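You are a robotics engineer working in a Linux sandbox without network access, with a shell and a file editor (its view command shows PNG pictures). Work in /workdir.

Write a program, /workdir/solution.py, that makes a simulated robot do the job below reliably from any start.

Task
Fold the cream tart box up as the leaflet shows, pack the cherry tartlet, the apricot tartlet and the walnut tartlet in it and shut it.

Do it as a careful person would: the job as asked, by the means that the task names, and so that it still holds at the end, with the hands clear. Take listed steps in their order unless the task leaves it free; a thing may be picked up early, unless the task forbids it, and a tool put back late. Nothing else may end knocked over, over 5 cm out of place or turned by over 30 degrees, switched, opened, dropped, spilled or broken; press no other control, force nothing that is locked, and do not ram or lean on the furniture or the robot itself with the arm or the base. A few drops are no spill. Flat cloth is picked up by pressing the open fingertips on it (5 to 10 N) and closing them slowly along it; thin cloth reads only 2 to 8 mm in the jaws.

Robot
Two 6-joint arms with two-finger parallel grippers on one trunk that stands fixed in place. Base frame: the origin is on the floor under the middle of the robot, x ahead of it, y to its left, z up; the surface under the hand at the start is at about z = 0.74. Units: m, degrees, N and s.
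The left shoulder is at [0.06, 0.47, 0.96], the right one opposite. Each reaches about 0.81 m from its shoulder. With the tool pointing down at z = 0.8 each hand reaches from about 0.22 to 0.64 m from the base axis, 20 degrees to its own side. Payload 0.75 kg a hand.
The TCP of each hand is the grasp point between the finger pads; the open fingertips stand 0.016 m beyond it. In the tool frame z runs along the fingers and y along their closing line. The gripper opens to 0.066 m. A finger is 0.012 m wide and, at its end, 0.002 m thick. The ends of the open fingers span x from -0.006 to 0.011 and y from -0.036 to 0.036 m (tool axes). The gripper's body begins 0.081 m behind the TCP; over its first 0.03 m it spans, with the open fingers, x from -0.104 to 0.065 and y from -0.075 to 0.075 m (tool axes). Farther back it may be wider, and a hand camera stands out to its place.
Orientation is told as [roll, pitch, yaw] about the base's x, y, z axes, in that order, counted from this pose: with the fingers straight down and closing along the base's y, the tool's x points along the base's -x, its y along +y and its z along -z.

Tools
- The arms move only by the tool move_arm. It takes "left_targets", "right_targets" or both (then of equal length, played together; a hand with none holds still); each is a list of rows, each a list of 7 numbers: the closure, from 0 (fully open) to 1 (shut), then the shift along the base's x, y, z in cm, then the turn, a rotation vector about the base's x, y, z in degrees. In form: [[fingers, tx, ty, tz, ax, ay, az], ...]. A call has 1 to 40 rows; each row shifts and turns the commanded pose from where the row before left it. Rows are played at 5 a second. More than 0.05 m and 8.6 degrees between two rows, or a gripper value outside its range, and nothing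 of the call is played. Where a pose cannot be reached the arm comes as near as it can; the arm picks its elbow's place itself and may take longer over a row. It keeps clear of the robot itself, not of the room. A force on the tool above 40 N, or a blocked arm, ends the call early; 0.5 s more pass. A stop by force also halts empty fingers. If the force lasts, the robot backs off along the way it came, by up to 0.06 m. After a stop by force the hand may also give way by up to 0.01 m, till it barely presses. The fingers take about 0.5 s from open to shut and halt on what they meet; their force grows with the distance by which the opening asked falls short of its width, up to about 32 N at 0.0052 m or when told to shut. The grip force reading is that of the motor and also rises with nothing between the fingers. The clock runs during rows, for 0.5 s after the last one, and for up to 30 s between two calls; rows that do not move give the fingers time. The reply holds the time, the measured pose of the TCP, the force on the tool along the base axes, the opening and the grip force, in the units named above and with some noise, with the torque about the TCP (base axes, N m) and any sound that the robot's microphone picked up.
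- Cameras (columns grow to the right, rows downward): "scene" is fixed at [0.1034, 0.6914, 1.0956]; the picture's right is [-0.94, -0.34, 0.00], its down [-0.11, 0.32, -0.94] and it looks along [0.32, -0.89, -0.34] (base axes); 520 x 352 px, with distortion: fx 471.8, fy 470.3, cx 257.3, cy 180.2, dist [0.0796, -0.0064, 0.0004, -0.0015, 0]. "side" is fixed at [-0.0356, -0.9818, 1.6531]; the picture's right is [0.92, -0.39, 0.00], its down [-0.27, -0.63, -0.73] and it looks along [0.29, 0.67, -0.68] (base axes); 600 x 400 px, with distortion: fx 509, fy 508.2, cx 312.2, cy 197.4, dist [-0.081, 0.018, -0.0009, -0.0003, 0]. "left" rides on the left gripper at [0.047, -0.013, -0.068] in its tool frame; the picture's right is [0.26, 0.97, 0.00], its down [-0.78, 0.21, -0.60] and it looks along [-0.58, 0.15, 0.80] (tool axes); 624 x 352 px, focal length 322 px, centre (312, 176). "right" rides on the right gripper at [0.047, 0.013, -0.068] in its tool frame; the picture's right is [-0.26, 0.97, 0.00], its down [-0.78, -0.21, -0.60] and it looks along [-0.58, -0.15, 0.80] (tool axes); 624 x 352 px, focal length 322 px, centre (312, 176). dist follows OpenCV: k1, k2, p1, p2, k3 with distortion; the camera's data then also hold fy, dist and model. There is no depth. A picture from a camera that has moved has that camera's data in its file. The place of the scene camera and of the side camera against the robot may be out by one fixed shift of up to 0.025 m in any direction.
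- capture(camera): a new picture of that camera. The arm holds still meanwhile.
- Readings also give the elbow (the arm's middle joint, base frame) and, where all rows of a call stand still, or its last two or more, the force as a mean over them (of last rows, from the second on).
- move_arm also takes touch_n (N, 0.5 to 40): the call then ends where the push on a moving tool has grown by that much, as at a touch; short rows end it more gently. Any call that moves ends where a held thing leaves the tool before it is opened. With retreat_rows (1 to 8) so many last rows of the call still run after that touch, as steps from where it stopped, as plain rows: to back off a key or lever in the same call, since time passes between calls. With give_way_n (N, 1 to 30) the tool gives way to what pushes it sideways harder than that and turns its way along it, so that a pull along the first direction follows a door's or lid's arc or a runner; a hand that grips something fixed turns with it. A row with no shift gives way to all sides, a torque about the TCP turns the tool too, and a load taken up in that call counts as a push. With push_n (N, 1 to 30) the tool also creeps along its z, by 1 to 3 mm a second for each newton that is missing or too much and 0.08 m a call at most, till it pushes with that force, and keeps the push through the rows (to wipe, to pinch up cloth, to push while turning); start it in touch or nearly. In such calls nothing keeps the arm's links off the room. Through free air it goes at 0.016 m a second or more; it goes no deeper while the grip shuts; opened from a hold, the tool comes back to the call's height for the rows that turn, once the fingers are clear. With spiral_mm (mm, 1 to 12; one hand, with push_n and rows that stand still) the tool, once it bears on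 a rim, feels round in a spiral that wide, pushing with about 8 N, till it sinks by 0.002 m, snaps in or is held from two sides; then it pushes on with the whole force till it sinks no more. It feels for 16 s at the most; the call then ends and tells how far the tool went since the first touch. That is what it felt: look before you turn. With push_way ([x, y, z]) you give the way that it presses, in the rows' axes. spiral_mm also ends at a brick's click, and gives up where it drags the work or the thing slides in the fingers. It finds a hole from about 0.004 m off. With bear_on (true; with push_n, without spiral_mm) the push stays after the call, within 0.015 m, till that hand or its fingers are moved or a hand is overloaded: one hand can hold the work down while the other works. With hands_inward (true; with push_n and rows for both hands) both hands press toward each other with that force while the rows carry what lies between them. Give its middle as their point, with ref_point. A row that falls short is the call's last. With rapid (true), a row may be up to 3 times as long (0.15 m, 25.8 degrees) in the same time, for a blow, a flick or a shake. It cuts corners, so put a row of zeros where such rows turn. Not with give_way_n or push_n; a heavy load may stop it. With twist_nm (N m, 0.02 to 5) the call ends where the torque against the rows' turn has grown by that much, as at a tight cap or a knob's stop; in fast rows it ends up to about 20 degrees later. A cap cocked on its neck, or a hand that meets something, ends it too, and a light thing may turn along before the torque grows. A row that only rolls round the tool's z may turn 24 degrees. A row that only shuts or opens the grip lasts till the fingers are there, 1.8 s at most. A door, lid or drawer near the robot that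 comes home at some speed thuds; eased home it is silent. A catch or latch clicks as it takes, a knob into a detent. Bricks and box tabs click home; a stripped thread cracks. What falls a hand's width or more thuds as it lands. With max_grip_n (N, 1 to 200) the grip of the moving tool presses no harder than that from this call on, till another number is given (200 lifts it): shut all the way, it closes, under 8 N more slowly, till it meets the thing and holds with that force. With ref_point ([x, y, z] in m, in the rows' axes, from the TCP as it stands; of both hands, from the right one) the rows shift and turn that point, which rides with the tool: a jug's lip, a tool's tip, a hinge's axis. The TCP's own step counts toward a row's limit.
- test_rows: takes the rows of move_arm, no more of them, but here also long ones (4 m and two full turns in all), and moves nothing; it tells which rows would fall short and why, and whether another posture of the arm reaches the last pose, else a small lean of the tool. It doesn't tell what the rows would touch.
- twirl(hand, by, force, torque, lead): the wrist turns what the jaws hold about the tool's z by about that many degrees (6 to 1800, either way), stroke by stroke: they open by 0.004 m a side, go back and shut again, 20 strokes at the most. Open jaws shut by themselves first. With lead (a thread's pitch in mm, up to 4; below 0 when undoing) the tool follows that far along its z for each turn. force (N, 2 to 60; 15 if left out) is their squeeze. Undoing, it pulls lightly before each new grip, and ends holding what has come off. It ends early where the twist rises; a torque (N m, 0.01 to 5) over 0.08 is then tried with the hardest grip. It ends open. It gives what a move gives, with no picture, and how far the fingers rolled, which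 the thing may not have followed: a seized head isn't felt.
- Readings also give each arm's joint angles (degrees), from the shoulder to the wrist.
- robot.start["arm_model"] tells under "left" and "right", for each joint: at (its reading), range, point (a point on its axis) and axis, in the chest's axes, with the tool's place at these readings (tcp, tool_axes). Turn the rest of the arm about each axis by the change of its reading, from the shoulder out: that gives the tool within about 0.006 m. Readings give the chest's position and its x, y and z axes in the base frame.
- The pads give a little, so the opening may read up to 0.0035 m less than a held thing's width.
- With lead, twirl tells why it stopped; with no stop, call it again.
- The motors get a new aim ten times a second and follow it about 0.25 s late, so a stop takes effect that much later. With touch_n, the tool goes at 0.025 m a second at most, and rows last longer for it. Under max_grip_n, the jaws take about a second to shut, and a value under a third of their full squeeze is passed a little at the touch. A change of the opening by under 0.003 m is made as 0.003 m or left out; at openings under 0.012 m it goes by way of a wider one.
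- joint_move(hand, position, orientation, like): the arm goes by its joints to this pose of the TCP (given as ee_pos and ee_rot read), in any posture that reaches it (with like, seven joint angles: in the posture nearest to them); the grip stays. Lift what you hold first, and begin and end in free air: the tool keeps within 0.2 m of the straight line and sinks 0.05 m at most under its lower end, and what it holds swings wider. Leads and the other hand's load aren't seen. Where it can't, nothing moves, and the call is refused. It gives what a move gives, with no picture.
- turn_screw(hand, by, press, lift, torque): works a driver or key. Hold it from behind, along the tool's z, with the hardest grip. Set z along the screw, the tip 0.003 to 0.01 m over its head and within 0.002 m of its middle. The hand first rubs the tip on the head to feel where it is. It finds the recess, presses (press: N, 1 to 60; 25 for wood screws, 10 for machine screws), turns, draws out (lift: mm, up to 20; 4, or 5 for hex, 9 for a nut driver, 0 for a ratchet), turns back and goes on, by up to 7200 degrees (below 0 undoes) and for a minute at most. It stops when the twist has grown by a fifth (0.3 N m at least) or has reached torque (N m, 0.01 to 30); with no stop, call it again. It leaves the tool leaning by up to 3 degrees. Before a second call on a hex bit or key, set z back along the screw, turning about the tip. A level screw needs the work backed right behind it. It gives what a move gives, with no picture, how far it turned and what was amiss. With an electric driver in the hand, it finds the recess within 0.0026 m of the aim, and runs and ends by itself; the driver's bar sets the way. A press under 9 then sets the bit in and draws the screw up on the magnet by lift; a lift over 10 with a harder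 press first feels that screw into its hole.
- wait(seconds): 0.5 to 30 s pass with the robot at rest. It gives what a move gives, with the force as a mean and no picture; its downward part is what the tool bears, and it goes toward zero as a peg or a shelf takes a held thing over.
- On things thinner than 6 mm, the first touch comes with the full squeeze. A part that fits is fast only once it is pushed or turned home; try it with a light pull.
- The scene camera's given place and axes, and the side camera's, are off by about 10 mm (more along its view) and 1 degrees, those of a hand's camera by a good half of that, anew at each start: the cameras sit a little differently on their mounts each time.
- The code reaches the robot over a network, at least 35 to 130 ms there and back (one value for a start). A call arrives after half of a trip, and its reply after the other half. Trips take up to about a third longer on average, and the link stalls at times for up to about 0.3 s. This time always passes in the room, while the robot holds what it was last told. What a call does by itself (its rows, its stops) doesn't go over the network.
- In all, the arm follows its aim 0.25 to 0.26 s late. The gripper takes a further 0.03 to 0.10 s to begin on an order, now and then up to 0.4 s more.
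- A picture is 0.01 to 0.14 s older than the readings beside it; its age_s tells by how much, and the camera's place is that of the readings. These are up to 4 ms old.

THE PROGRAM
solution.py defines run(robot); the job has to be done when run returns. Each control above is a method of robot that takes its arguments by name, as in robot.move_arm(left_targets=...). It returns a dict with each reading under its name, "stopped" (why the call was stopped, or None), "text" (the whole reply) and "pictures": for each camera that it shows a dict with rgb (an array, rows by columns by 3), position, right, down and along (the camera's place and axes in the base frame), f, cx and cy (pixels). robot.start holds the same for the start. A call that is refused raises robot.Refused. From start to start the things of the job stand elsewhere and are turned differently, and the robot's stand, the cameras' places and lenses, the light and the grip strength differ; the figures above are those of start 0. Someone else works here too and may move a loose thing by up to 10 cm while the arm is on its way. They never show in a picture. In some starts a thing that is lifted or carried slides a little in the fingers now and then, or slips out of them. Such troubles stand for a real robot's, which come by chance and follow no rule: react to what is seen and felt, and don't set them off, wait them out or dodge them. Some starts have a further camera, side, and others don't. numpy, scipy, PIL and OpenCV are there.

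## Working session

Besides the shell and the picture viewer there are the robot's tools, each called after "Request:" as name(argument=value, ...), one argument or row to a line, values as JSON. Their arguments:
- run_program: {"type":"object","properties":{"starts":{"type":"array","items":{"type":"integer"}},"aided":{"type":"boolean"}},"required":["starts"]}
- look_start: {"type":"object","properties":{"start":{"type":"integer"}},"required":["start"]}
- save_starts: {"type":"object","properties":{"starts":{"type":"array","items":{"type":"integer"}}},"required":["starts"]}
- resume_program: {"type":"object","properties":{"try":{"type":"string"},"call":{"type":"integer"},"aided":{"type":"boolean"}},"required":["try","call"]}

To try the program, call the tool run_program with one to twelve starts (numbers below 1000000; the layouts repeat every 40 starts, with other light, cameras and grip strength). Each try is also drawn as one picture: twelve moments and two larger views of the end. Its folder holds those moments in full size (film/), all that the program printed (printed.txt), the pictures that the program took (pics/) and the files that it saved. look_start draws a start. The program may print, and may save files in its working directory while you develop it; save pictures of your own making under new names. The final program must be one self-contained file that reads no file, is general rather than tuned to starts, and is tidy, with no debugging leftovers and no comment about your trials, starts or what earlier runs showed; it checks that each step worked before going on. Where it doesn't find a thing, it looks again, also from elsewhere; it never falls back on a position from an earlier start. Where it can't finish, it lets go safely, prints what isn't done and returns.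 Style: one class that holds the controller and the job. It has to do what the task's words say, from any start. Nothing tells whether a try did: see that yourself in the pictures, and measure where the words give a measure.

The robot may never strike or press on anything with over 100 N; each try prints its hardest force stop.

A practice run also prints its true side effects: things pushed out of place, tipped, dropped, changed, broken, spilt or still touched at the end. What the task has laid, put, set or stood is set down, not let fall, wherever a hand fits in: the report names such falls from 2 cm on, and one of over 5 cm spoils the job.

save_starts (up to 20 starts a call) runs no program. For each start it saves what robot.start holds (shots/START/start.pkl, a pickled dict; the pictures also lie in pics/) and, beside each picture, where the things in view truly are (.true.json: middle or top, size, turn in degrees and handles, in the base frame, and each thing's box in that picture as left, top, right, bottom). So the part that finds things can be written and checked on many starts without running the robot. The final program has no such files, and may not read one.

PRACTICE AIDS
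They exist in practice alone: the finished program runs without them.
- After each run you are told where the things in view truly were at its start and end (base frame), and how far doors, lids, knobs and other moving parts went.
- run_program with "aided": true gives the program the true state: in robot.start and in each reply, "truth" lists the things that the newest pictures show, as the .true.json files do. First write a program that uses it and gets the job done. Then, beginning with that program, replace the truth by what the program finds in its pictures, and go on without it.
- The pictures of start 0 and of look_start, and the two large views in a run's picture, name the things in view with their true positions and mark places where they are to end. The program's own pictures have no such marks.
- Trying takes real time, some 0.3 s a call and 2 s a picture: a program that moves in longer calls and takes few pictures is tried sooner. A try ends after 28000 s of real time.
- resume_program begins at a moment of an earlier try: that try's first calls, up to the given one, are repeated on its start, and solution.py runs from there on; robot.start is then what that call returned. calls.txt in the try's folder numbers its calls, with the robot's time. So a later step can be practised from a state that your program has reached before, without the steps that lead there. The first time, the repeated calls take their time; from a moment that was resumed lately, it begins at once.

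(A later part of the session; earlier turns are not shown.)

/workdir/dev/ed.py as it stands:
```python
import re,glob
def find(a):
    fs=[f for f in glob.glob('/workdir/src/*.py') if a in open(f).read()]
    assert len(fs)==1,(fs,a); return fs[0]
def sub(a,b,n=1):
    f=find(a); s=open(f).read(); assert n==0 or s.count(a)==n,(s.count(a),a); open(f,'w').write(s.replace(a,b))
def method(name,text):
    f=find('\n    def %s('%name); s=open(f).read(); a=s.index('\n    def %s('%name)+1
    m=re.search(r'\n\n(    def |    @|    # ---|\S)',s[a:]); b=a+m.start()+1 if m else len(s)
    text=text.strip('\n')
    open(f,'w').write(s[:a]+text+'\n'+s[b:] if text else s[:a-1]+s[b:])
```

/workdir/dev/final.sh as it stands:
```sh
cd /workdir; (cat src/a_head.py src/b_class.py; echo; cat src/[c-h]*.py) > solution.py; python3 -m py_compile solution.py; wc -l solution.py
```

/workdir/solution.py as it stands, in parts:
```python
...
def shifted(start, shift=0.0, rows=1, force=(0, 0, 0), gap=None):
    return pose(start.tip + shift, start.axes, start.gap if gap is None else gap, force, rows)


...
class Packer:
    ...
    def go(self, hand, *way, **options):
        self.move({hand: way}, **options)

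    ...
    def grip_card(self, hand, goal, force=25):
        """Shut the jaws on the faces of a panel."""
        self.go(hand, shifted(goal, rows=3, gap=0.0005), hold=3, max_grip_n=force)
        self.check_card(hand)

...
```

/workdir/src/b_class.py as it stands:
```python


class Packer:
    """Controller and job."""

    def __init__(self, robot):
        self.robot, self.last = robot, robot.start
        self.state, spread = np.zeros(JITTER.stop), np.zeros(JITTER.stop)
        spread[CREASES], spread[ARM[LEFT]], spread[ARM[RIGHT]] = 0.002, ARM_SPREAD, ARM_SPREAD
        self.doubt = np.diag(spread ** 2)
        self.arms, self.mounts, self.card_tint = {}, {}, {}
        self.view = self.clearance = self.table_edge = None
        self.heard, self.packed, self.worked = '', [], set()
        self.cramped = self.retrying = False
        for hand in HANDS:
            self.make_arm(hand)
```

Request:
resume_program(
  try="100_start244",
  call=53,
  aided=true,
)

```text
start 244: the program ran to its end; ended at 151 s after 19 calls; force stops 0; side effects: none; picture: runs/104_start244/film.png
truly, at the start (base frame, m): cream tart box middle [0.335, -0.226, 0.741], turned -178.0 degrees; cherry tartlet middle [0.405, 0.057, 0.754], turned -30.0 degrees; cream tart box inside top [0.335, -0.228, 0.743], turned -178.0 degrees; apricot tartlet middle [0.449, 0.126, 0.754], turned 10.0 degrees; walnut tartlet middle [0.493, 0.196, 0.754], turned 50.0 degrees; black baking tray middle [0.449, 0.126, 0.746], turned -30.0 degrees; cream tart box front wall middle [0.331, -0.109, 0.741], turned to -0.0 degrees (shut 90.0, open 0.0); cream tart box left side middle [0.457, -0.222, 0.741], turned to 0.0 degrees (shut 90.0, open 0.0); cream tart box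 wall top middle [0.33, -0.081, 0.741], turned to -0.0 degrees (shut 90.0, open 0.0); cream tart box left front ear middle [0.453, -0.105, 0.741], turned to -0.0 degrees (shut 90.0, open 0.0); cream tart box inner wall middle [0.329, -0.053, 0.741], turned to 0.0 degrees (shut 90.0, open 0.0); cream tart box back wall middle [0.339, -0.343, 0.741], turned to -0.0 degrees (shut 90.0, open 0.0); cream tart box right side middle [0.212, -0.23, 0.741], turned to 0.0 degrees (shut 90.0, open 0.0); cream tart box right front ear middle [0.208, -0.113, 0.741], turned to -0.0 degrees (shut 90.0, open 0.0); cream tart box left back ear middle [0.461, -0.338, 0.741], turned to 0.0 degrees (shut 90.0, open 0.0); tart box leaflet middle [0.64, -0.326, 0.873], turned -101.0 degrees
truly, at the end (base frame, m): cream tart box middle [0.394, -0.23, 0.742], turned 169.0 degrees; cherry tartlet middle [0.405, 0.057, 0.754], turned -30.0 degrees; cream tart box inside top [0.394, -0.232, 0.743], turned 169.0 degrees; apricot tartlet middle [0.449, 0.126, 0.754], turned 10.0 degrees; walnut tartlet middle [0.493, 0.196, 0.754], turned 50.0 degrees; cream tart box left back ear middle [0.473, -0.363, 0.766], turned to -1.2 degrees (shut 90.0, open 0.0); cream tart box back wall middle [0.372, -0.345, 0.742], turned to 0.0 degrees (shut 90.0, open 0.0); cream tart box lid middle [0.352, -0.454, 0.741], turned to -0.0 degrees (shut 90.0, open 0.0); cream tart box left lid wing middle [0.462, -0.478, 0.742], turned to 0.4 degrees (shut 90.0, open 0.0); cream tart box left side middle [0.494, -0.249, 0.766], turned to 80.4 degrees (shut 90.0, open 0.0); cream tart box right back ear middle [0.252, -0.321, 0.742], turned to 0.4 degrees (shut 90.0, open 0.0); tart box leaflet middle [0.64,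 -0.326, 0.873], turned -101.0 degrees; cream tart box right lid wing middle [0.241, -0.437, 0.742], turned to 0.5 degrees (shut 90.0, open 0.0); cream tart box lid flap middle [0.332, -0.559, 0.741], turned to 0.0 degrees (shut 90.0, open 0.0); cream tart box right side middle [0.274, -0.207, 0.742], turned to 0.5 degrees (shut 90.0, open 0.0); black baking tray middle [0.449, 0.126, 0.746], turned -30.0 degrees
truly, parts that move: cream tart box front wall turns from 90 (shut) to 0 (open) degrees: -0 at the start, -0 to 0.4 on the way, 0 at the end; cream tart box left side turns from 90 (shut) to 0 (open) degrees: 0 at the start, 0 to 136.2 on the way, 80.4 at the end; cream tart box wall top turns from 90 (shut) to 0 (open) degrees: -0 at the start, -0 to -0 on the way, 0 at the end; cream tart box left front ear turns from 90 (shut) to 0 (open) degrees: -0 at the start, -2.5 to 1.1 on the way, -1.2 at the end; cream tart box inner wall turns from 90 (shut) to 0 (open) degrees: 0 at the start, 0 to 0 on the way, 0 at the end; cream tart box back wall turns from 90 (shut) to 0 (open) degrees: -0 at the start, -0.1 to -0 on the way, 0 at the end; cream tart box right side turns from 90 (shut) to 0 (open) degrees: 0 at the start, 0 to 0.6 on the way, 0.5 at the end; cream tart box right front ear turns from 90 (shut) to 0 (open) degrees: -0 at the start, -0.2 to 0.2 on the way, 0.2 at the end
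```

```bash
cd /workdir && for r in 103 104; do grep -v ' travel ' runs/${r}_*/full.txt | cut -c1-130; echo; done
```

```text
[270 -184 1] err[0 0 0] fs=12 ffe=1 fbe=1 0.18
S0 @53 t91 [270 -184 1] err[0 0 0] fs=12(+7) ffe=1 fbe=1
55 LOOK r  113/114 [-2.1 2.3 0.3] fs+3~2
56 come_down r [123 -52 17] e [0 -2 -1] F [2 0 1] g 66.1 | [2 -2 0]   
57 settle r [124 -50 20] e [1 0 1] F [0 0 -3] g 66.1 | [2 -2 0]   
58 bend_side r [100 -50 41] e [-1 0 1] F [4 4 -1] g 12.2 | [-23 -2 -1] 3 fs=48 
While trying to raise the far side: the far side is caught aslant in the jaws.
60 withdraw r [91 -51 101] e [0 1 1] F [0 -1 -3] g 27.4 | [-27 -2 -1]  fs=24 
63 LOOK r  160/187 [-0.6 -1.5 0.3] 
66 LOOK r  79/81 [-1 -1 0.3] 
67 come_down r [118 -51 19] e [-1 -1 -1] F [0 0 2] g 66.1 | [1 1 0]   
68 bend_side r [99 -49 36] e [1 1 3] F [2 2 3] g 4.6 | [-1 1 0]  fs=87 
69 bend_side r [76 -47 26] e [1 3 3] F [1 2 5] g 2.3 | [5 3 -1]  fs=136 fbe=-1 
71 bend_side r [103 -48 36] e [3 2 3] F [-2 -2 3] g 1.9 | [3 -1 0]  fs=84 
72 carry_box r [242 -115 35] e [-1 2 2] F [-6 -2 4] g 1.9 | [153 -48 -12]  fs=82 
73 let_go r [110 -49 73] e [0 1 1] F [0 0 -3] g 30.0 | [3 0 0]  fs=80 
75 LOOK r  178/185 [-1.3 -1.1 -0.2] ffe+2~0 fbe+2~0
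S1 @75 t151 [394 -230 -10] err[-1 -1 0] fs=80 ffe=-1 fbe=-1

[209 -188 -2] err[0 0 0] fs=28 ffe=1 fbe=1 0.18
S0 @53 t108 [209 -188 -2] err[0 0 0] fs=28 ffe=1 fbe=1
55 LOOK r  80/89 [-2.4 0.7 0.3] 
56 come_down r [56 -60 13] e [1 0 0] F [2 1 2] g 65.7 | [2 -1 0]   
57 drag_blan r [52 -56 3] e [-3 4 0] F [-10 -1 20] g 65.4 | [-11 6 1]   
58 lift_off r [55 -54 54] e [3 2 1] F [0 -1 -2] g 65.7 | [-7 7 0]   
60 LOOK r  214/234 [-0.7 -0.2 0.4] 
62 LOOK r  79/79 [-1.2 0 0.5] 
63 come_down r [117 -51 22] e [0 -1 -1] F [1 0 2] g 65.7 | [1 0 0]   
64 bend_side r [97 -47 36] e [0 3 4] F [3 2 1] g 3.8 | [0 1 -1]  fs=90 
65 bend_side r [75 -49 26] e [0 1 3] F [-1 0 6] g 2.3 | [6 1 -2]  fs=136 fbe=-1 
67 bend_side r [104 -49 36] e [4 1 4] F [-2 -2 4] g 1.9 | [4 -2 -1]  fs=84 
68 carry_box r [217 -105 36] e [0 3 3] F [-6 -2 4] g 1.9 | [124 -43 -10]  fs=82 
69 let_go r [110 -51 72] e [0 1 -1] F [0 0 -3] g 30.0 | [3 -2 -1]  fs=80 
71 LOOK r  182/186 [-0.7 -1.1 0.3] ffe+2~0 fbe+2~0
S1 @71 t151 [394 -230 -11] err[-1 -1 0] fs=80 ffe=-1 fbe=-1
```

```bash
cd /workdir && PYTHONPATH=dev python3 - <<'E'
from ed import *
sub("self.go(hand, shifted(goal, rows=3, gap=0.0005), hold=3, max_grip_n=force)","self.go(hand, shifted(goal, rows=3, gap=0.0005), hold=5, max_grip_n=force)")
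E
sh dev/final.sh; awk 'length>120' solution.py; python3 -m py_compile solution.py; cp solution.py old/final105.py; cp -r src old/s105; diff old/final099.py solution.py
```

```text
1629 solution.py
532,533c532,533
<         for reach, step, width in ((15, 1.5, 4), (2, 0.5, 2)):
<             trials = error[:3] + lattice(*[either_way(reach, step) * MM] * 3)
---
>         for reach, step, width in ((22.5, 1.5, 4), (2, 0.5, 2)):
>             trials = error[:3] + lattice(*[either_way(reach, step) * MM] * 3) * (1, 1, 1.5) @ mount.axes.T
886c886
<         self.go(hand, shifted(goal, rows=3, gap=0.0005), hold=3, max_grip_n=force)
---
>         self.go(hand, shifted(goal, rows=3, gap=0.0005), hold=5, max_grip_n=force)
985c985
<             return pose(self.box_point(0, -60, 3), self.box_axes() @ tool_axes([0, 0, 90]), OPEN)
---
>             return pose(self.box_point(ahead, -60, 3), self.box_axes() @ tool_axes([0, 0, 90]), OPEN)
986a987,988
>         nearest = max(KEEP_OUT[1][0], self.table_edge + 0.05)
>         ahead = np.clip((np.clip(self.state[0], nearest, 0.48) - self.state[0]) / MM, -55, 55)
1121,1123c1123,1130
<         self.go(RIGHT, wide, on_faces(start, -8, None, 4),
<                 *[on_faces(slope, np.interp(slope, [20, 55, 95, 135], [-7, 0, 12, 47]))
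<                   for slope in np.linspace(start + 7, peak, 8)], max_grip_n=25)
---
>         way = [on_faces(slope, np.interp(slope, [20, 55, 95, 135], [-7, 0, 12, 47]))
>                for slope in np.linspace(start + 7, peak, 8)]
>         self.go(RIGHT, wide, on_faces(start, -8, None, 4), *way[:5], max_grip_n=25)
>         if self.gap(RIGHT) > 0.008:
>             self.pause(4)
>             raise RuntimeError('the %s is caught aslant in the jaws' % name)
>         self.check_card(RIGHT)
>         self.go(RIGHT, *way[5:])
```

Request:
run_program(
  starts=[230,240,241,242,243,284,245,246,247,248,249],
)

```text
start 230: the program ran to its end; ended at 980 s after 412 calls; force stops 1, the hardest at 40 N; side effects: none; picture: runs/105_start230/film.png
truly, at the start (base frame, m): cream tart box middle [0.39, -0.19, 0.741], turned -180.0 degrees; cherry tartlet middle [0.412, 0.078, 0.754], turned -19.0 degrees; cream tart box inside top [0.39, -0.192, 0.743], turned -180.0 degrees; apricot tartlet middle [0.443, 0.154, 0.754], turned 21.0 degrees; walnut tartlet middle [0.474, 0.23, 0.754], turned 61.0 degrees; cream tart box right side middle [0.267, -0.19, 0.741], turned to 0.0 degrees (shut 90.0, open 0.0); cream tart box back wall middle [0.39, -0.307, 0.741], turned to -0.0 degrees (shut 90.0, open 0.0); cream tart box front wall middle [0.39, -0.073, 0.741], turned to -0.0 degrees (shut 90.0, open 0.0); cream tart box left side middle [0.513, -0.19, 0.741], turned to 0.0 degrees (shut 90.0, open 0.0); cream tart box right back ear middle [0.268, -0.306, 0.741], turned to 0.0 degrees (shut 90.0, open 0.0); cream tart box wall top middle [0.39, -0.045, 0.741], turned to -0.0 degrees (shut 90.0, open 0.0); cream tart box right front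 ear middle [0.268, -0.073, 0.741], turned to -0.0 degrees (shut 90.0, open 0.0); cream tart box left back ear middle [0.513, -0.306, 0.741], turned to 0.0 degrees (shut 90.0, open 0.0); cream tart box inner wall middle [0.39, -0.017, 0.741], turned to 0.0 degrees (shut 90.0, open 0.0); cream tart box left front ear middle [0.513, -0.073, 0.741], turned to -0.0 degrees (shut 90.0, open 0.0); cream tart box lid middle [0.39, -0.418, 0.741], turned to 0.0 degrees (shut 90.0, open 0.0)
truly, at the end (base frame, m): cream tart box middle [0.344, -0.079, 0.741], turned -178.0 degrees; cherry tartlet middle [0.339, -0.041, 0.752], turned -32.0 degrees; cream tart box inside top [0.344, -0.08, 0.743], turned -178.0 degrees; apricot tartlet middle [0.38, -0.096, 0.752], turned 0.0 degrees; walnut tartlet middle [0.302, -0.099, 0.752], turned 82.0 degrees; cream tart box right back ear middle [0.277, -0.168, 0.767], turned to 91.0 degrees (shut 90.0, open 0.0); cream tart box back wall middle [0.347, -0.171, 0.767], turned to 88.7 degrees (shut 90.0, open 0.0); cream tart box left back ear middle [0.416, -0.164, 0.767], turned to 91.0 degrees (shut 90.0, open 0.0); cream tart box lid middle [0.344, -0.085, 0.788], turned to 93.5 degrees (shut 90.0, open 0.0); cream tart box right lid wing middle [0.251, -0.085, 0.769], turned to 87.9 degrees (shut 90.0, open 0.0); cream tart box right side middle [0.246, -0.082, 0.767], turned to 89.6 degrees (shut 90.0, open 0.0); black baking tray middle [0.443, 0.154, 0.746], turned -19.0 degrees; cream tart box left lid wing middle [0.438, -0.079, 0.769], turned to 87.9 degrees (shut 90.0, open 0.0); cream tart box left side middle [0.442, -0.076, 0.767], turned to 89.6 degrees (shut 90.0, open 0.0); cream tart box wall top middle [0.341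, 0.01, 0.792], turned to 84.0 degrees (shut 90.0, open 0.0); cream tart box front wall middle [0.341, 0.013, 0.767], turned to 89.5 degrees (shut 90.0, open 0.0)
truly, parts that move: cream tart box right side turns from 90 (shut) to 0 (open) degrees: 0 at the start, 0 to 135.2 on the way, 89.6 at the end; cream tart box back wall turns from 90 (shut) to 0 (open) degrees: -0 at the start, -3.6 to 90.5 on the way, 88.7 at the end; cream tart box front wall turns from 90 (shut) to 0 (open) degrees: -0 at the start, -1.5 to 91.1 on the way, 89.5 at the end; cream tart box left side turns from 90 (shut) to 0 (open) degrees: 0 at the start, 0 to 135.9 on the way, 89.6 at the end; cream tart box right back ear turns from 90 (shut) to 0 (open) degrees: 0 at the start, -1.3 to 146.6 on the way, 91 at the end; cream tart box wall top turns from 90 (shut) to 0 (open) degrees: -0 at the start, -0.2 to 96.9 on the way, 84 at the end; cream tart box right front ear turns from 90 (shut) to 0 (open) degrees: -0 at the start, -1.3 to 146.4 on the way, 89.6 at the end; cream tart box left back ear turns from 90 (shut) to 0 (open) degrees: 0 at the start, -3.1 to 146.8 on the way, 91 at the end
While trying to raise the far side: the ear slipped from the fingertips.
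While trying to raise the far side: stopped in row 3 (right hand): the force on the tool passed its limit at 40 N (the readings are from after the stop); the commanded pose is now the measured one.
The box is folded, packed and shut.

start 240: the program ran to its end; ended at 809 s after 330 calls; force stops 0; side effects: none; picture: runs/105_start240/film.png
truly, at the start (base frame, m): cream tart box middle [0.328, -0.128, 0.741], turned 154.0 degrees; cherry tartlet middle [0.473, 0.152, 0.754], turned 62.0 degrees; cream tart box inside top [0.327, -0.129, 0.743], turned 154.0 degrees; apricot tartlet middle [0.402, 0.195, 0.754], turned 102.0 degrees; walnut tartlet middle [0.332, 0.237, 0.754], turned 142.0 degrees; black baking tray middle [0.402, 0.195, 0.746], turned 62.0 degrees; cream tart box front wall middle [0.379, -0.022, 0.741], turned to -0.0 degrees (shut 90.0, open 0.0); cream tart box wall top middle [0.391, 0.003, 0.741], turned to -0.0 degrees (shut 90.0, open 0.0); cream tart box right side middle [0.217, -0.074, 0.741], turned to 0.0 degrees (shut 90.0, open 0.0); cream tart box left side middle [0.438, -0.181, 0.741], turned to 0.0 degrees (shut 90.0, open 0.0); cream tart box back wall middle [0.277, -0.233, 0.741], turned to -0.0 degrees (shut 90.0, open 0.0); cream tart box inner wall middle [0.403, 0.028, 0.741], turned to -0.0 degrees (shut 90.0, open 0.0); cream tart box right front ear middle [0.269, 0.032, 0.741], turned to -0.0 degrees (shut 90.0, open 0.0); cream tart box left front ear middle [0.489, -0.075, 0.741], turned to -0.0 degrees (shut 90.0, open 0.0); cream tart box right back ear middle [0.167, -0.179, 0.741], turned to 0.0 degrees (shut 90.0, open 0.0); cream tart box left back ear middle [0.387, -0.286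, 0.741], turned to 0.0 degrees (shut 90.0, open 0.0)
truly, at the end (base frame, m): cream tart box middle [0.34, -0.058, 0.741], turned -179.0 degrees; cherry tartlet middle [0.334, -0.019, 0.752], turned 40.0 degrees; cream tart box inside top [0.34, -0.06, 0.743], turned -179.0 degrees; apricot tartlet middle [0.298, -0.078, 0.752], turned 125.0 degrees; walnut tartlet middle [0.375, -0.074, 0.752], turned 174.0 degrees; cream tart box back wall middle [0.341, -0.15, 0.767], turned to 89.0 degrees (shut 90.0, open 0.0); cream tart box right back ear middle [0.271, -0.147, 0.767], turned to 91.0 degrees (shut 90.0, open 0.0); black baking tray middle [0.402, 0.195, 0.746], turned 62.0 degrees; cream tart box left back ear middle [0.41, -0.145, 0.767], turned to 91.0 degrees (shut 90.0, open 0.0); cream tart box lid middle [0.34, -0.064, 0.788], turned to 93.2 degrees (shut 90.0, open 0.0); cream tart box right lid wing middle [0.246, -0.063, 0.769], turned to 87.9 degrees (shut 90.0, open 0.0); cream tart box right side middle [0.242, -0.059, 0.767], turned to 89.6 degrees (shut 90.0, open 0.0); cream tart box wall top middle [0.338, 0.031, 0.792], turned to 84.2 degrees (shut 90.0, open 0.0); cream tart box front wall middle [0.338, 0.034, 0.767], turned to 89.5 degrees (shut 90.0, open 0.0); cream tart box left lid wing middle [0.433, -0.06, 0.769], turned to 87.9 degrees (shut 90.0, open 0.0); cream tart box right front ear middle [0.27, 0.03, 0.767], turned to 89.6 degrees (shut 90.0, open 0.0)
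truly, parts that move: cream tart box front wall turns from 90 (shut) to 0 (open) degrees: -0 at the start, -1.2 to 90.5 on the way, 89.5 at the end; cream tart box wall top turns from 90 (shut) to 0 (open) degrees: -0 at the start, -0.2 to 102 on the way, 84.2 at the end; cream tart box right side turns from 90 (shut) to 0 (open) degrees: 0 at the start, 0 to 135.1 on the way, 89.6 at the end; cream tart box left side turns from 90 (shut) to 0 (open) degrees: 0 at the start, 0 to 135 on the way, 89.6 at the end; cream tart box back wall turns from 90 (shut) to 0 (open) degrees: -0 at the start, -1.8 to 90.5 on the way, 89 at the end; cream tart box inner wall turns from 90 (shut) to 0 (open) degrees: -0 at the start, -0 to 108.8 on the way, 94.9 at the end; cream tart box right front ear turns from 90 (shut) to 0 (open) degrees: -0 at the start, -2.6 to 146 on the way, 89.6 at the end; cream tart box left front ear turns from 90 (shut) to 0 (open) degrees: -0 at the start, -1 to 146.5 on the way, 89.6 at the end
The box is folded, packed and shut.

start 241: the program ran to its end; ended at 818 s after 327 calls; force stops 0; side effects: none; picture: runs/105_start241/film.png
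truly, at the start (base frame, m): cream tart box middle [0.404, -0.075, 0.741], turned 177.0 degrees; cherry tartlet middle [0.431, 0.214, 0.754], turned -16.0 degrees; cream tart box inside top [0.404, -0.076, 0.743], turned 177.0 degrees; apricot tartlet middle [0.457, 0.292, 0.754], turned 24.0 degrees; walnut tartlet middle [0.483, 0.37, 0.754], turned 64.0 degrees; black baking tray middle [0.457, 0.292, 0.746], turned -16.0 degrees; cream tart box right side middle [0.281, -0.068, 0.741], turned to 0.0 degrees (shut 90.0, open 0.0); cream tart box right front ear middle [0.288, 0.049, 0.741], turned to -0.0 degrees (shut 90.0, open 0.0); cream tart box front wall middle [0.41, 0.042, 0.741], turned to -0.0 degrees (shut 90.0, open 0.0); cream tart box right back ear middle [0.276, -0.184, 0.741], turned to 0.0 degrees (shut 90.0, open 0.0); cream tart box wall top middle [0.411, 0.07, 0.741], turned to -0.0 degrees (shut 90.0, open 0.0); cream tart box inner wall middle [0.413, 0.098, 0.741], turned to 0.0 degrees (shut 90.0, open 0.0); cream tart box back wall middle [0.398, -0.191, 0.741], turned to -0.0 degrees (shut 90.0, open 0.0); cream tart box left side middle [0.526, -0.081, 0.741], turned to 0.0 degrees (shut 90.0, open 0.0); cream tart box left front ear middle [0.532, 0.036, 0.741], turned to -0.0 degrees (shut 90.0, open 0.0); cream tart box right lid wing middle [0.279, -0.3, 0.741], turned to 0.0 degrees (shut 90.0, open 0.0)
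truly, at the end (base frame, m): cream tart box middle [0.344, -0.062, 0.741], turned -180.0 degrees; cherry tartlet middle [0.38, -0.075, 0.752], turned 16.0 degrees; cream tart box inside top [0.344, -0.064, 0.743], turned -180.0 degrees; apricot tartlet middle [0.303, -0.085, 0.752], turned 48.0 degrees; walnut tartlet middle [0.34, -0.026, 0.752], turned 93.0 degrees; cream tart box back wall middle [0.344, -0.154, 0.767], turned to 89.0 degrees (shut 90.0, open 0.0); cream tart box right back ear middle [0.275, -0.15, 0.767], turned to 91.5 degrees (shut 90.0, open 0.0); cream tart box left back ear middle [0.414, -0.15, 0.767], turned to 91.5 degrees (shut 90.0, open 0.0); black baking tray middle [0.457, 0.292, 0.746], turned -16.0 degrees; cream tart box lid middle [0.344, -0.068, 0.788], turned to 93.2 degrees (shut 90.0, open 0.0); cream tart box right lid wing middle [0.251, -0.066, 0.769], turned to 87.9 degrees (shut 90.0, open 0.0); cream tart box right side middle [0.247, -0.062, 0.767], turned to 89.6 degrees (shut 90.0, open 0.0); cream tart box wall top middle [0.344, 0.026, 0.792], turned to 83.3 degrees (shut 90.0, open 0.0); cream tart box left lid wing middle [0.438, -0.065, 0.769], turned to 87.9 degrees (shut 90.0, open 0.0); cream tart box front wall middle [0.344, 0.03, 0.767], turned to 89.5 degrees (shut 90.0, open 0.0); cream tart box right front ear middle [0.276, 0.026, 0.767], turned to 89.6 degrees (shut 90.0, open 0.0)
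truly, parts that move: cream tart box right side turns from 90 (shut) to 0 (open) degrees: 0 at the start, 0 to 136 on the way, 89.6 at the end; cream tart box right front ear turns from 90 (shut) to 0 (open) degrees: -0 at the start, -2.2 to 146.2 on the way, 89.6 at the end; cream tart box front wall turns from 90 (shut) to 0 (open) degrees: -0 at the start, -0.2 to 90.5 on the way, 89.5 at the end; cream tart box right back ear turns from 90 (shut) to 0 (open) degrees: 0 at the start, -2.3 to 146.8 on the way, 91.5 at the end; cream tart box wall top turns from 90 (shut) to 0 (open) degrees: -0 at the start, -0.2 to 96.9 on the way, 83.3 at the end; cream tart box inner wall turns from 90 (shut) to 0 (open) degrees: 0 at the start, 0 to 108.5 on the way, 95.8 at the end; cream tart box back wall turns from 90 (shut) to 0 (open) degrees: -0 at the start, -1.8 to 90.5 on the way, 89 at the end; cream tart box left side turns from 90 (shut) to 0 (open) degrees: 0 at the start, 0 to 135.7 on the way, 89.6 at the end
The box is folded, packed and shut.

start 242: the program ran to its end; ended at 809 s after 340 calls; force stops 0; side effects: none; picture: runs/105_start242/film.png
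truly, at the start (base frame, m): cream tart box middle [0.457, -0.129, 0.741], turned 152.0 degrees; cherry tartlet middle [0.397, 0.121, 0.754], turned 10.0 degrees; cream tart box inside top [0.456, -0.13, 0.743], turned 152.0 degrees; apricot tartlet middle [0.386, 0.202, 0.754], turned 50.0 degrees; walnut tartlet middle [0.376, 0.284, 0.754], turned 90.0 degrees; black baking tray middle [0.386, 0.202, 0.746], turned 10.0 degrees; cream tart box right front ear middle [0.404, 0.032, 0.741], turned to -0.0 degrees (shut 90.0, open 0.0); cream tart box right back ear middle [0.294, -0.174, 0.741], turned to 0.0 degrees (shut 90.0, open 0.0); cream tart box right side middle [0.349, -0.071, 0.741], turned to 0.0 degrees (shut 90.0, open 0.0); cream tart box inner wall middle [0.539, 0.024, 0.741], turned to -0.0 degrees (shut 90.0, open 0.0); cream tart box right lid wing middle [0.249, -0.28, 0.741], turned to 0.0 degrees (shut 90.0, open 0.0); cream tart box back wall middle [0.402, -0.232, 0.741], turned to -0.0 degrees (shut 90.0, open 0.0); cream tart box wall top middle [0.526, -0.001, 0.741], turned to -0.0 degrees (shut 90.0, open 0.0); cream tart box front wall middle [0.512, -0.026, 0.741], turned to -0.0 degrees (shut 90.0, open 0.0); cream tart box lid middle [0.349, -0.33, 0.741], turned to 0.0 degrees (shut 90.0, open 0.0); cream tart box left back ear middle [0.51, -0.289, 0.741], turned to 0.0 degrees (shut 90.0, open 0.0)
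truly, at the end (base frame, m): cream tart box middle [0.349, -0.057, 0.741], turned -179.0 degrees; cherry tartlet middle [0.343, -0.015, 0.752], turned -4.0 degrees; cream tart box inside top [0.349, -0.058, 0.743], turned -179.0 degrees; apricot tartlet middle [0.387, -0.076, 0.752], turned 82.0 degrees; walnut tartlet middle [0.305, -0.076, 0.752], turned 114.0 degrees; cream tart box right back ear middle [0.281, -0.146, 0.767], turned to 90.9 degrees (shut 90.0, open 0.0); cream tart box back wall middle [0.35, -0.149, 0.767], turned to 88.5 degrees (shut 90.0, open 0.0); black baking tray middle [0.386, 0.203, 0.746], turned 10.0 degrees; cream tart box left back ear middle [0.42, -0.143, 0.767], turned to 90.9 degrees (shut 90.0, open 0.0); cream tart box lid middle [0.349, -0.063, 0.788], turned to 93.7 degrees (shut 90.0, open 0.0); cream tart box right lid wing middle [0.255, -0.062, 0.769], turned to 87.9 degrees (shut 90.0, open 0.0); cream tart box right side middle [0.251, -0.058, 0.767], turned to 89.6 degrees (shut 90.0, open 0.0); cream tart box wall top middle [0.347, 0.032, 0.792], turned to 82.4 degrees (shut 90.0, open 0.0); cream tart box left lid wing middle [0.442, -0.059, 0.769], turned to 87.9 degrees (shut 90.0, open 0.0); cream tart box front wall middle [0.347, 0.035, 0.767], turned to 89.5 degrees (shut 90.0, open 0.0); cream tart box right front ear middle [0.279, 0.031, 0.767], turned to 89.6 degrees (shut 90.0, open 0.0)
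truly, parts that move: cream tart box right front ear turns from 90 (shut) to 0 (open) degrees: -0 at the start, -1.8 to 146.7 on the way, 89.6 at the end; cream tart box right back ear turns from 90 (shut) to 0 (open) degrees: 0 at the start, -1.9 to 147 on the way, 90.9 at the end; cream tart box right side turns from 90 (shut) to 0 (open) degrees: 0 at the start, 0 to 135.7 on the way, 89.6 at the end; cream tart box inner wall turns from 90 (shut) to 0 (open) degrees: -0 at the start, -0 to 108.9 on the way, 96.7 at the end; cream tart box right lid wing turns from 90 (shut) to 0 (open) degrees: 0 at the start, 0 to 144.1 on the way, 87.9 at the end; cream tart box back wall turns from 90 (shut) to 0 (open) degrees: -0 at the start, -1.7 to 90.5 on the way, 88.5 at the end; cream tart box wall top turns from 90 (shut) to 0 (open) degrees: -0 at the start, -0.2 to 91.1 on the way, 82.4 at the end; cream tart box front wall turns from 90 (shut) to 0 (open) degrees: -0 at the start, -0.6 to 90.6 on the way, 89.5 at the end
The box is folded, packed and shut.

start 243: the program ran to its end; ended at 869 s after 353 calls; force stops 0; side effects: none; picture: runs/105_start243/film.png
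truly, at the start (base frame, m): cream tart box middle [0.431, -0.095, 0.741], turned -165.0 degrees; cherry tartlet middle [0.485, 0.197, 0.754], turned -78.0 degrees; cream tart box inside top [0.432, -0.097, 0.743], turned -165.0 degrees; apricot tartlet middle [0.566, 0.209, 0.754], turned -38.0 degrees; walnut tartlet middle [0.647, 0.222, 0.754], turned 2.0 degrees; cream tart box right side middle [0.313, -0.128, 0.741], turned to 0.0 degrees (shut 90.0, open 0.0); cream tart box right front ear middle [0.282, -0.014, 0.741], turned to -0.0 degrees (shut 90.0, open 0.0); cream tart box front wall middle [0.401, 0.017, 0.741], turned to -0.0 degrees (shut 90.0, open 0.0); cream tart box wall top middle [0.393, 0.045, 0.741], turned to -0.0 degrees (shut 90.0, open 0.0); cream tart box right back ear middle [0.344, -0.24, 0.741], turned to 0.0 degrees (shut 90.0, open 0.0); cream tart box inner wall middle [0.386, 0.072, 0.741], turned to 0.0 degrees (shut 90.0, open 0.0); cream tart box back wall middle [0.462, -0.208, 0.741], turned to -0.0 degrees (shut 90.0, open 0.0); cream tart box left side middle [0.55, -0.063, 0.741], turned to 0.0 degrees (shut 90.0, open 0.0); cream tart box left front ear middle [0.519, 0.05, 0.741], turned to -0.0 degrees (shut 90.0, open 0.0); lid middle [0.284, 0.95, 0.773], turned 92.0 degrees; lid middle [0.36, 0.95, 0.773], turned 67.0 degrees
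truly, at the end (base frame, m): cream tart box middle [0.343, -0.058, 0.741], turned -179.0 degrees; cherry tartlet middle [0.302, -0.08, 0.752], turned -112.0 degrees; cream tart box inside top [0.343, -0.06, 0.743], turned -179.0 degrees; apricot tartlet middle [0.377, -0.069, 0.752], turned -71.0 degrees; walnut tartlet middle [0.344, -0.029, 0.752], turned -36.0 degrees; cream tart box right back ear middle [0.275, -0.147, 0.767], turned to 91.1 degrees (shut 90.0, open 0.0); cream tart box back wall middle [0.345, -0.15, 0.767], turned to 88.7 degrees (shut 90.0, open 0.0); cream tart box left back ear middle [0.414, -0.144, 0.767], turned to 91.1 degrees (shut 90.0, open 0.0); cream tart box lid middle [0.343, -0.064, 0.788], turned to 93.4 degrees (shut 90.0, open 0.0); cream tart box right lid wing middle [0.249, -0.063, 0.769], turned to 87.9 degrees (shut 90.0, open 0.0); cream tart box right side middle [0.245, -0.06, 0.767], turned to 89.6 degrees (shut 90.0, open 0.0); cream tart box wall top middle [0.341, 0.03, 0.792], turned to 84.0 degrees (shut 90.0, open 0.0); cream tart box left lid wing middle [0.437, -0.06, 0.769], turned to 87.9 degrees (shut 90.0, open 0.0); cream tart box front wall middle [0.341, 0.034, 0.767], turned to 89.5 degrees (shut 90.0, open 0.0); cream tart box right front ear middle [0.273, 0.029, 0.767], turned to 89.6 degrees (shut 90.0, open 0.0); cream tart box left side middle [0.441, -0.056, 0.767], turned to 89.6 degrees (shut 90.0, open 0.0)
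truly, parts that move: cream tart box right side turns from 90 (shut) to 0 (open) degrees: 0 at the start, 0 to 135 on the way, 89.6 at the end; cream tart box right front ear turns from 90 (shut) to 0 (open) degrees: -0 at the start, -0.9 to 145.8 on the way, 89.6 at the end; cream tart box front wall turns from 90 (shut) to 0 (open) degrees: -0 at the start, -0.3 to 90.8 on the way, 89.5 at the end; cream tart box wall top turns from 90 (shut) to 0 (open) degrees: -0 at the start, -0.2 to 101.3 on the way, 84 at the end; cream tart box right back ear turns from 90 (shut) to 0 (open) degrees: 0 at the start, -1 to 146.8 on the way, 91.1 at the end; cream tart box inner wall turns from 90 (shut) to 0 (open) degrees: 0 at the start, 0 to 109.2 on the way, 95.1 at the end; cream tart box back wall turns from 90 (shut) to 0 (open) degrees: -0 at the start, -1.7 to 90.5 on the way, 88.7 at the end; cream tart box left side turns from 90 (shut) to 0 (open) degrees: 0 at the start, 0 to 136.1 on the way, 89.6 at the end
While trying to raise the near side: the ear slipped from the fingertips.
The box is folded, packed and shut.

start 284: the program ran to its end; ended at 1010 s after 410 calls; force stops 0; side effects: none; picture: runs/105_start284/film.png
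truly, at the start (base frame, m): cream tart box middle [0.335, -0.226, 0.741], turned -178.0 degrees; cherry tartlet middle [0.405, 0.057, 0.754], turned -30.0 degrees; cream tart box inside top [0.335, -0.228, 0.743], turned -178.0 degrees; apricot tartlet middle [0.449, 0.126, 0.754], turned 10.0 degrees; walnut tartlet middle [0.492, 0.196, 0.754], turned 50.0 degrees; black baking tray middle [0.449, 0.126, 0.746], turned -30.0 degrees; cream tart box front wall middle [0.331, -0.109, 0.741], turned to -0.0 degrees (shut 90.0, open 0.0); cream tart box left side middle [0.457, -0.222, 0.741], turned to 0.0 degrees (shut 90.0, open 0.0); cream tart box wall top middle [0.33, -0.081, 0.741], turned to -0.0 degrees (shut 90.0, open 0.0); cream tart box left front ear middle [0.453, -0.104, 0.741], turned to -0.0 degrees (shut 90.0, open 0.0); cream tart box inner wall middle [0.329, -0.053, 0.741], turned to 0.0 degrees (shut 90.0, open 0.0); cream tart box back wall middle [0.339, -0.343, 0.741], turned to -0.0 degrees (shut 90.0, open 0.0); cream tart box right side middle [0.212, -0.23, 0.741], turned to 0.0 degrees (shut 90.0, open 0.0); cream tart box right front ear middle [0.208, -0.113, 0.741], turned to -0.0 degrees (shut 90.0, open 0.0); cream tart box left back ear middle [0.461, -0.338, 0.741], turned to 0.0 degrees (shut 90.0, open 0.0); tart box leaflet middle [0.64, -0.326, 0.873], turned -101.0 degrees
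truly, at the end (base frame, m): cream tart box middle [0.308, -0.108, 0.741], turned -171.0 degrees; cherry tartlet middle [0.298, -0.067, 0.752], turned -55.0 degrees; cream tart box inside top [0.308, -0.11, 0.743], turned -171.0 degrees; apricot tartlet middle [0.349, -0.119, 0.752], turned -12.0 degrees; walnut tartlet middle [0.27, -0.132, 0.752], turned 13.0 degrees; cream tart box back wall middle [0.322, -0.2, 0.767], turned to 87.8 degrees (shut 90.0, open 0.0); cream tart box right back ear middle [0.252, -0.206, 0.767], turned to 90.0 degrees (shut 90.0, open 0.0); cream tart box left back ear middle [0.39, -0.185, 0.767], turned to 90.0 degrees (shut 90.0, open 0.0); cream tart box lid middle [0.309, -0.115, 0.788], turned to 94.3 degrees (shut 90.0, open 0.0); cream tart box right lid wing middle [0.216, -0.127, 0.769], turned to 87.9 degrees (shut 90.0, open 0.0); cream tart box right side middle [0.211, -0.123, 0.767], turned to 89.6 degrees (shut 90.0, open 0.0); cream tart box left lid wing middle [0.401, -0.099, 0.769], turned to 87.9 degrees (shut 90.0, open 0.0); cream tart box left side middle [0.404, -0.094, 0.767], turned to 89.6 degrees (shut 90.0, open 0.0); black baking tray middle [0.449, 0.126, 0.746], turned -30.0 degrees; cream tart box wall top middle [0.294, -0.021, 0.792], turned to 82.4 degrees (shut 90.0, open 0.0); cream tart box lid flap middle [0.295, -0.029, 0.764], turned to 85.5 degrees (shut 90.0, open 0.0)
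truly, parts that move: cream tart box front wall turns from 90 (shut) to 0 (open) degrees: -0 at the start, -0.9 to 90.5 on the way, 89.5 at the end; cream tart box left side turns from 90 (shut) to 0 (open) degrees: 0 at the start, 0 to 136.2 on the way, 89.6 at the end; cream tart box wall top turns from 90 (shut) to 0 (open) degrees: -0 at the start, -0.1 to 94.6 on the way, 82.4 at the end; cream tart box left front ear turns from 90 (shut) to 0 (open) degrees: -0 at the start, -2.5 to 146.6 on the way, 89.6 at the end; cream tart box inner wall turns from 90 (shut) to 0 (open) degrees: 0 at the start, 0 to 109.3 on the way, 96.7 at the end; cream tart box back wall turns from 90 (shut) to 0 (open) degrees: -0 at the start, -1.7 to 90.5 on the way, 87.8 at the end; cream tart box right side turns from 90 (shut) to 0 (open) degrees: 0 at the start, 0 to 135.1 on the way, 89.6 at the end; cream tart box right front ear turns from 90 (shut) to 0 (open) degrees: -0 at the start, -1.2 to 147 on the way, 89.6 at the end
While trying to pack tartlet 2: the box is not as it was.
While trying to pack tartlet 2: the box is not as it was.
The box is folded, packed and shut.

start 245: the program ran to its end; ended at 869 s after 358 calls; force stops 0; side effects: none; picture: runs/105_start245/film.png
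truly, at the start (base frame, m): cream tart box middle [0.371, -0.01, 0.741], turned -178.0 degrees; cherry tartlet middle [0.294, 0.403, 0.754], turned -149.0 degrees; cream tart box inside top [0.371, -0.012, 0.743], turned -178.0 degrees; apricot tartlet middle [0.333, 0.331, 0.754], turned -109.0 degrees; walnut tartlet middle [0.372, 0.259, 0.754], turned -69.0 degrees; cream tart box right side middle [0.248, -0.015, 0.741], turned to 0.0 degrees (shut 90.0, open 0.0); cream tart box right front ear middle [0.244, 0.102, 0.741], turned to -0.0 degrees (shut 90.0, open 0.0); cream tart box front wall middle [0.366, 0.106, 0.741], turned to -0.0 degrees (shut 90.0, open 0.0); black baking tray middle [0.333, 0.331, 0.746], turned -149.0 degrees; cream tart box wall top middle [0.365, 0.135, 0.741], turned to -0.0 degrees (shut 90.0, open 0.0); cream tart box right back ear middle [0.253, -0.131, 0.741], turned to 0.0 degrees (shut 90.0, open 0.0); cream tart box inner wall middle [0.364, 0.163, 0.741], turned to 0.0 degrees (shut 90.0, open 0.0); cream tart box back wall middle [0.376, -0.127, 0.741], turned to -0.0 degrees (shut 90.0, open 0.0); cream tart box left side middle [0.493, -0.005, 0.741], turned to 0.0 degrees (shut 90.0, open 0.0); cream tart box left front ear middle [0.489, 0.112, 0.741], turned to -0.0 degrees (shut 90.0, open 0.0); cream tart box left back ear middle [0.498, -0.121, 0.741], turned to 0.0 degrees (shut 90.0, open 0.0)
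truly, at the end (base frame, m): cream tart box middle [0.34, -0.055, 0.741], turned -179.0 degrees; cherry tartlet middle [0.336, -0.016, 0.752], turned -107.0 degrees; cream tart box inside top [0.34, -0.057, 0.743], turned -179.0 degrees; apricot tartlet middle [0.297, -0.073, 0.752], turned -84.0 degrees; walnut tartlet middle [0.376, -0.068, 0.752], turned -37.0 degrees; black baking tray middle [0.333, 0.331, 0.746], turned -149.0 degrees; cream tart box right back ear middle [0.272, -0.144, 0.767], turned to 91.4 degrees (shut 90.0, open 0.0); cream tart box back wall middle [0.342, -0.147, 0.767], turned to 89.0 degrees (shut 90.0, open 0.0); cream tart box left back ear middle [0.412, -0.142, 0.767], turned to 91.4 degrees (shut 90.0, open 0.0); cream tart box lid middle [0.34, -0.061, 0.788], turned to 93.2 degrees (shut 90.0, open 0.0); cream tart box wall top middle [0.339, 0.033, 0.792], turned to 84.3 degrees (shut 90.0, open 0.0); cream tart box right lid wing middle [0.247, -0.06, 0.769], turned to 87.9 degrees (shut 90.0, open 0.0); cream tart box right side middle [0.243, -0.057, 0.767], turned to 89.6 degrees (shut 90.0, open 0.0); cream tart box front wall middle [0.338, 0.036, 0.767], turned to 89.5 degrees (shut 90.0, open 0.0); cream tart box right front ear middle [0.27, 0.032, 0.767], turned to 89.6 degrees (shut 90.0, open 0.0); cream tart box inner wall middle [0.339, 0.029, 0.768], turned to 94.8 degrees (shut 90.0, open 0.0)
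truly, parts that move: cream tart box right side turns from 90 (shut) to 0 (open) degrees: 0 at the start, 0 to 134.7 on the way, 89.6 at the end; cream tart box right front ear turns from 90 (shut) to 0 (open) degrees: -0 at the start, -0.8 to 146.5 on the way, 89.6 at the end; cream tart box front wall turns from 90 (shut) to 0 (open) degrees: -0 at the start, -1.9 to 91 on the way, 89.5 at the end; cream tart box wall top turns from 90 (shut) to 0 (open) degrees: -0 at the start, -0.1 to 98.6 on the way, 84.3 at the end; cream tart box right back ear turns from 90 (shut) to 0 (open) degrees: 0 at the start, -0.7 to 146.4 on the way, 91.4 at the end; cream tart box inner wall turns from 90 (shut) to 0 (open) degrees: 0 at the start, 0 to 109.4 on the way, 94.8 at the end; cream tart box back wall turns from 90 (shut) to 0 (open) degrees: -0 at the start, -1.7 to 90.5 on the way, 89 at the end; cream tart box left side turns from 90 (shut) to 0 (open) degrees: 0 at the start, 0 to 136.1 on the way, 89.6 at the end
While trying to raise the far side: the ear slipped from the fingertips.
The box is folded, packed and shut.

start 246: the program ran to its end; ended at 848 s after 342 calls; force stops 0; side effects: none; picture: runs/105_start246/film.png
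truly, at the start (base frame, m): cream tart box middle [0.347, -0.028, 0.741], turned 178.0 degrees; cherry tartlet middle [0.421, 0.378, 0.754], turned 125.0 degrees; cream tart box inside top [0.347, -0.03, 0.743], turned 178.0 degrees; apricot tartlet middle [0.351, 0.335, 0.754], turned 165.0 degrees; walnut tartlet middle [0.282, 0.291, 0.754], turned -155.0 degrees; cream tart box right side middle [0.224, -0.023, 0.741], turned to 0.0 degrees (shut 90.0, open 0.0); cream tart box right front ear middle [0.229, 0.094, 0.741], turned to -0.0 degrees (shut 90.0, open 0.0); cream tart box front wall middle [0.352, 0.089, 0.741], turned to -0.0 degrees (shut 90.0, open 0.0); cream tart box right back ear middle [0.22, -0.139, 0.741], turned to 0.0 degrees (shut 90.0, open 0.0); cream tart box back wall middle [0.342, -0.145, 0.741], turned to -0.0 degrees (shut 90.0, open 0.0); cream tart box wall top middle [0.353, 0.117, 0.741], turned to -0.0 degrees (shut 90.0, open 0.0); cream tart box inner wall middle [0.354, 0.145, 0.741], turned to 0.0 degrees (shut 90.0, open 0.0); cream tart box left side middle [0.469, -0.033, 0.741], turned to 0.0 degrees (shut 90.0, open 0.0); black baking tray middle [0.351, 0.335, 0.746], turned 125.0 degrees; cream tart box left front ear middle [0.474, 0.084, 0.741], turned to -0.0 degrees (shut 90.0, open 0.0); cream tart box left back ear middle [0.464, -0.149, 0.741], turned to 0.0 degrees (shut 90.0, open 0.0)
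truly, at the end (base frame, m): cream tart box middle [0.335, -0.056, 0.741], turned -179.0 degrees; cherry tartlet middle [0.329, -0.019, 0.752], turned 153.0 degrees; cream tart box inside top [0.335, -0.057, 0.743], turned -179.0 degrees; apricot tartlet middle [0.294, -0.079, 0.752], turned -169.0 degrees; walnut tartlet middle [0.371, -0.073, 0.752], turned -102.0 degrees; black baking tray middle [0.351, 0.335, 0.746], turned 125.0 degrees; cream tart box back wall middle [0.337, -0.148, 0.767], turned to 88.5 degrees (shut 90.0, open 0.0); cream tart box right back ear middle [0.267, -0.145, 0.767], turned to 90.9 degrees (shut 90.0, open 0.0); cream tart box left back ear middle [0.406, -0.143, 0.767], turned to 90.8 degrees (shut 90.0, open 0.0); cream tart box lid middle [0.336, -0.062, 0.788], turned to 93.7 degrees (shut 90.0, open 0.0); cream tart box wall top middle [0.334, 0.033, 0.792], turned to 83.3 degrees (shut 90.0, open 0.0); cream tart box right lid wing middle [0.242, -0.061, 0.769], turned to 87.9 degrees (shut 90.0, open 0.0); cream tart box right side middle [0.238, -0.057, 0.767], turned to 89.6 degrees (shut 90.0, open 0.0); cream tart box front wall middle [0.334, 0.036, 0.767], turned to 89.5 degrees (shut 90.0, open 0.0); cream tart box right front ear middle [0.266, 0.032, 0.767], turned to 89.6 degrees (shut 90.0, open 0.0); cream tart box inner wall middle [0.334, 0.029, 0.768], turned to 95.9 degrees (shut 90.0, open 0.0)
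truly, parts that move: cream tart box right side turns from 90 (shut) to 0 (open) degrees: 0 at the start, 0 to 135.4 on the way, 89.6 at the end; cream tart box right front ear turns from 90 (shut) to 0 (open) degrees: -0 at the start, -1.4 to 146.6 on the way, 89.6 at the end; cream tart box front wall turns from 90 (shut) to 0 (open) degrees: -0 at the start, -0.4 to 90.5 on the way, 89.5 at the end; cream tart box right back ear turns from 90 (shut) to 0 (open) degrees: 0 at the start, -1.5 to 146.5 on the way, 90.9 at the end; cream tart box back wall turns from 90 (shut) to 0 (open) degrees: -0 at the start, -1.8 to 90.5 on the way, 88.5 at the end; cream tart box wall top turns from 90 (shut) to 0 (open) degrees: -0 at the start, -0.1 to 98 on the way, 83.3 at the end; cream tart box inner wall turns from 90 (shut) to 0 (open) degrees: 0 at the start, 0 to 109.4 on the way, 95.9 at the end; cream tart box left side turns from 90 (shut) to 0 (open) degrees: 0 at the start, 0 to 135.9 on the way, 89.6 at the end
The box is folded, packed and shut.

start 247: the program ran to its end; ended at 915 s after 376 calls; force stops 0; side effects: none; picture: runs/105_start247/film.png
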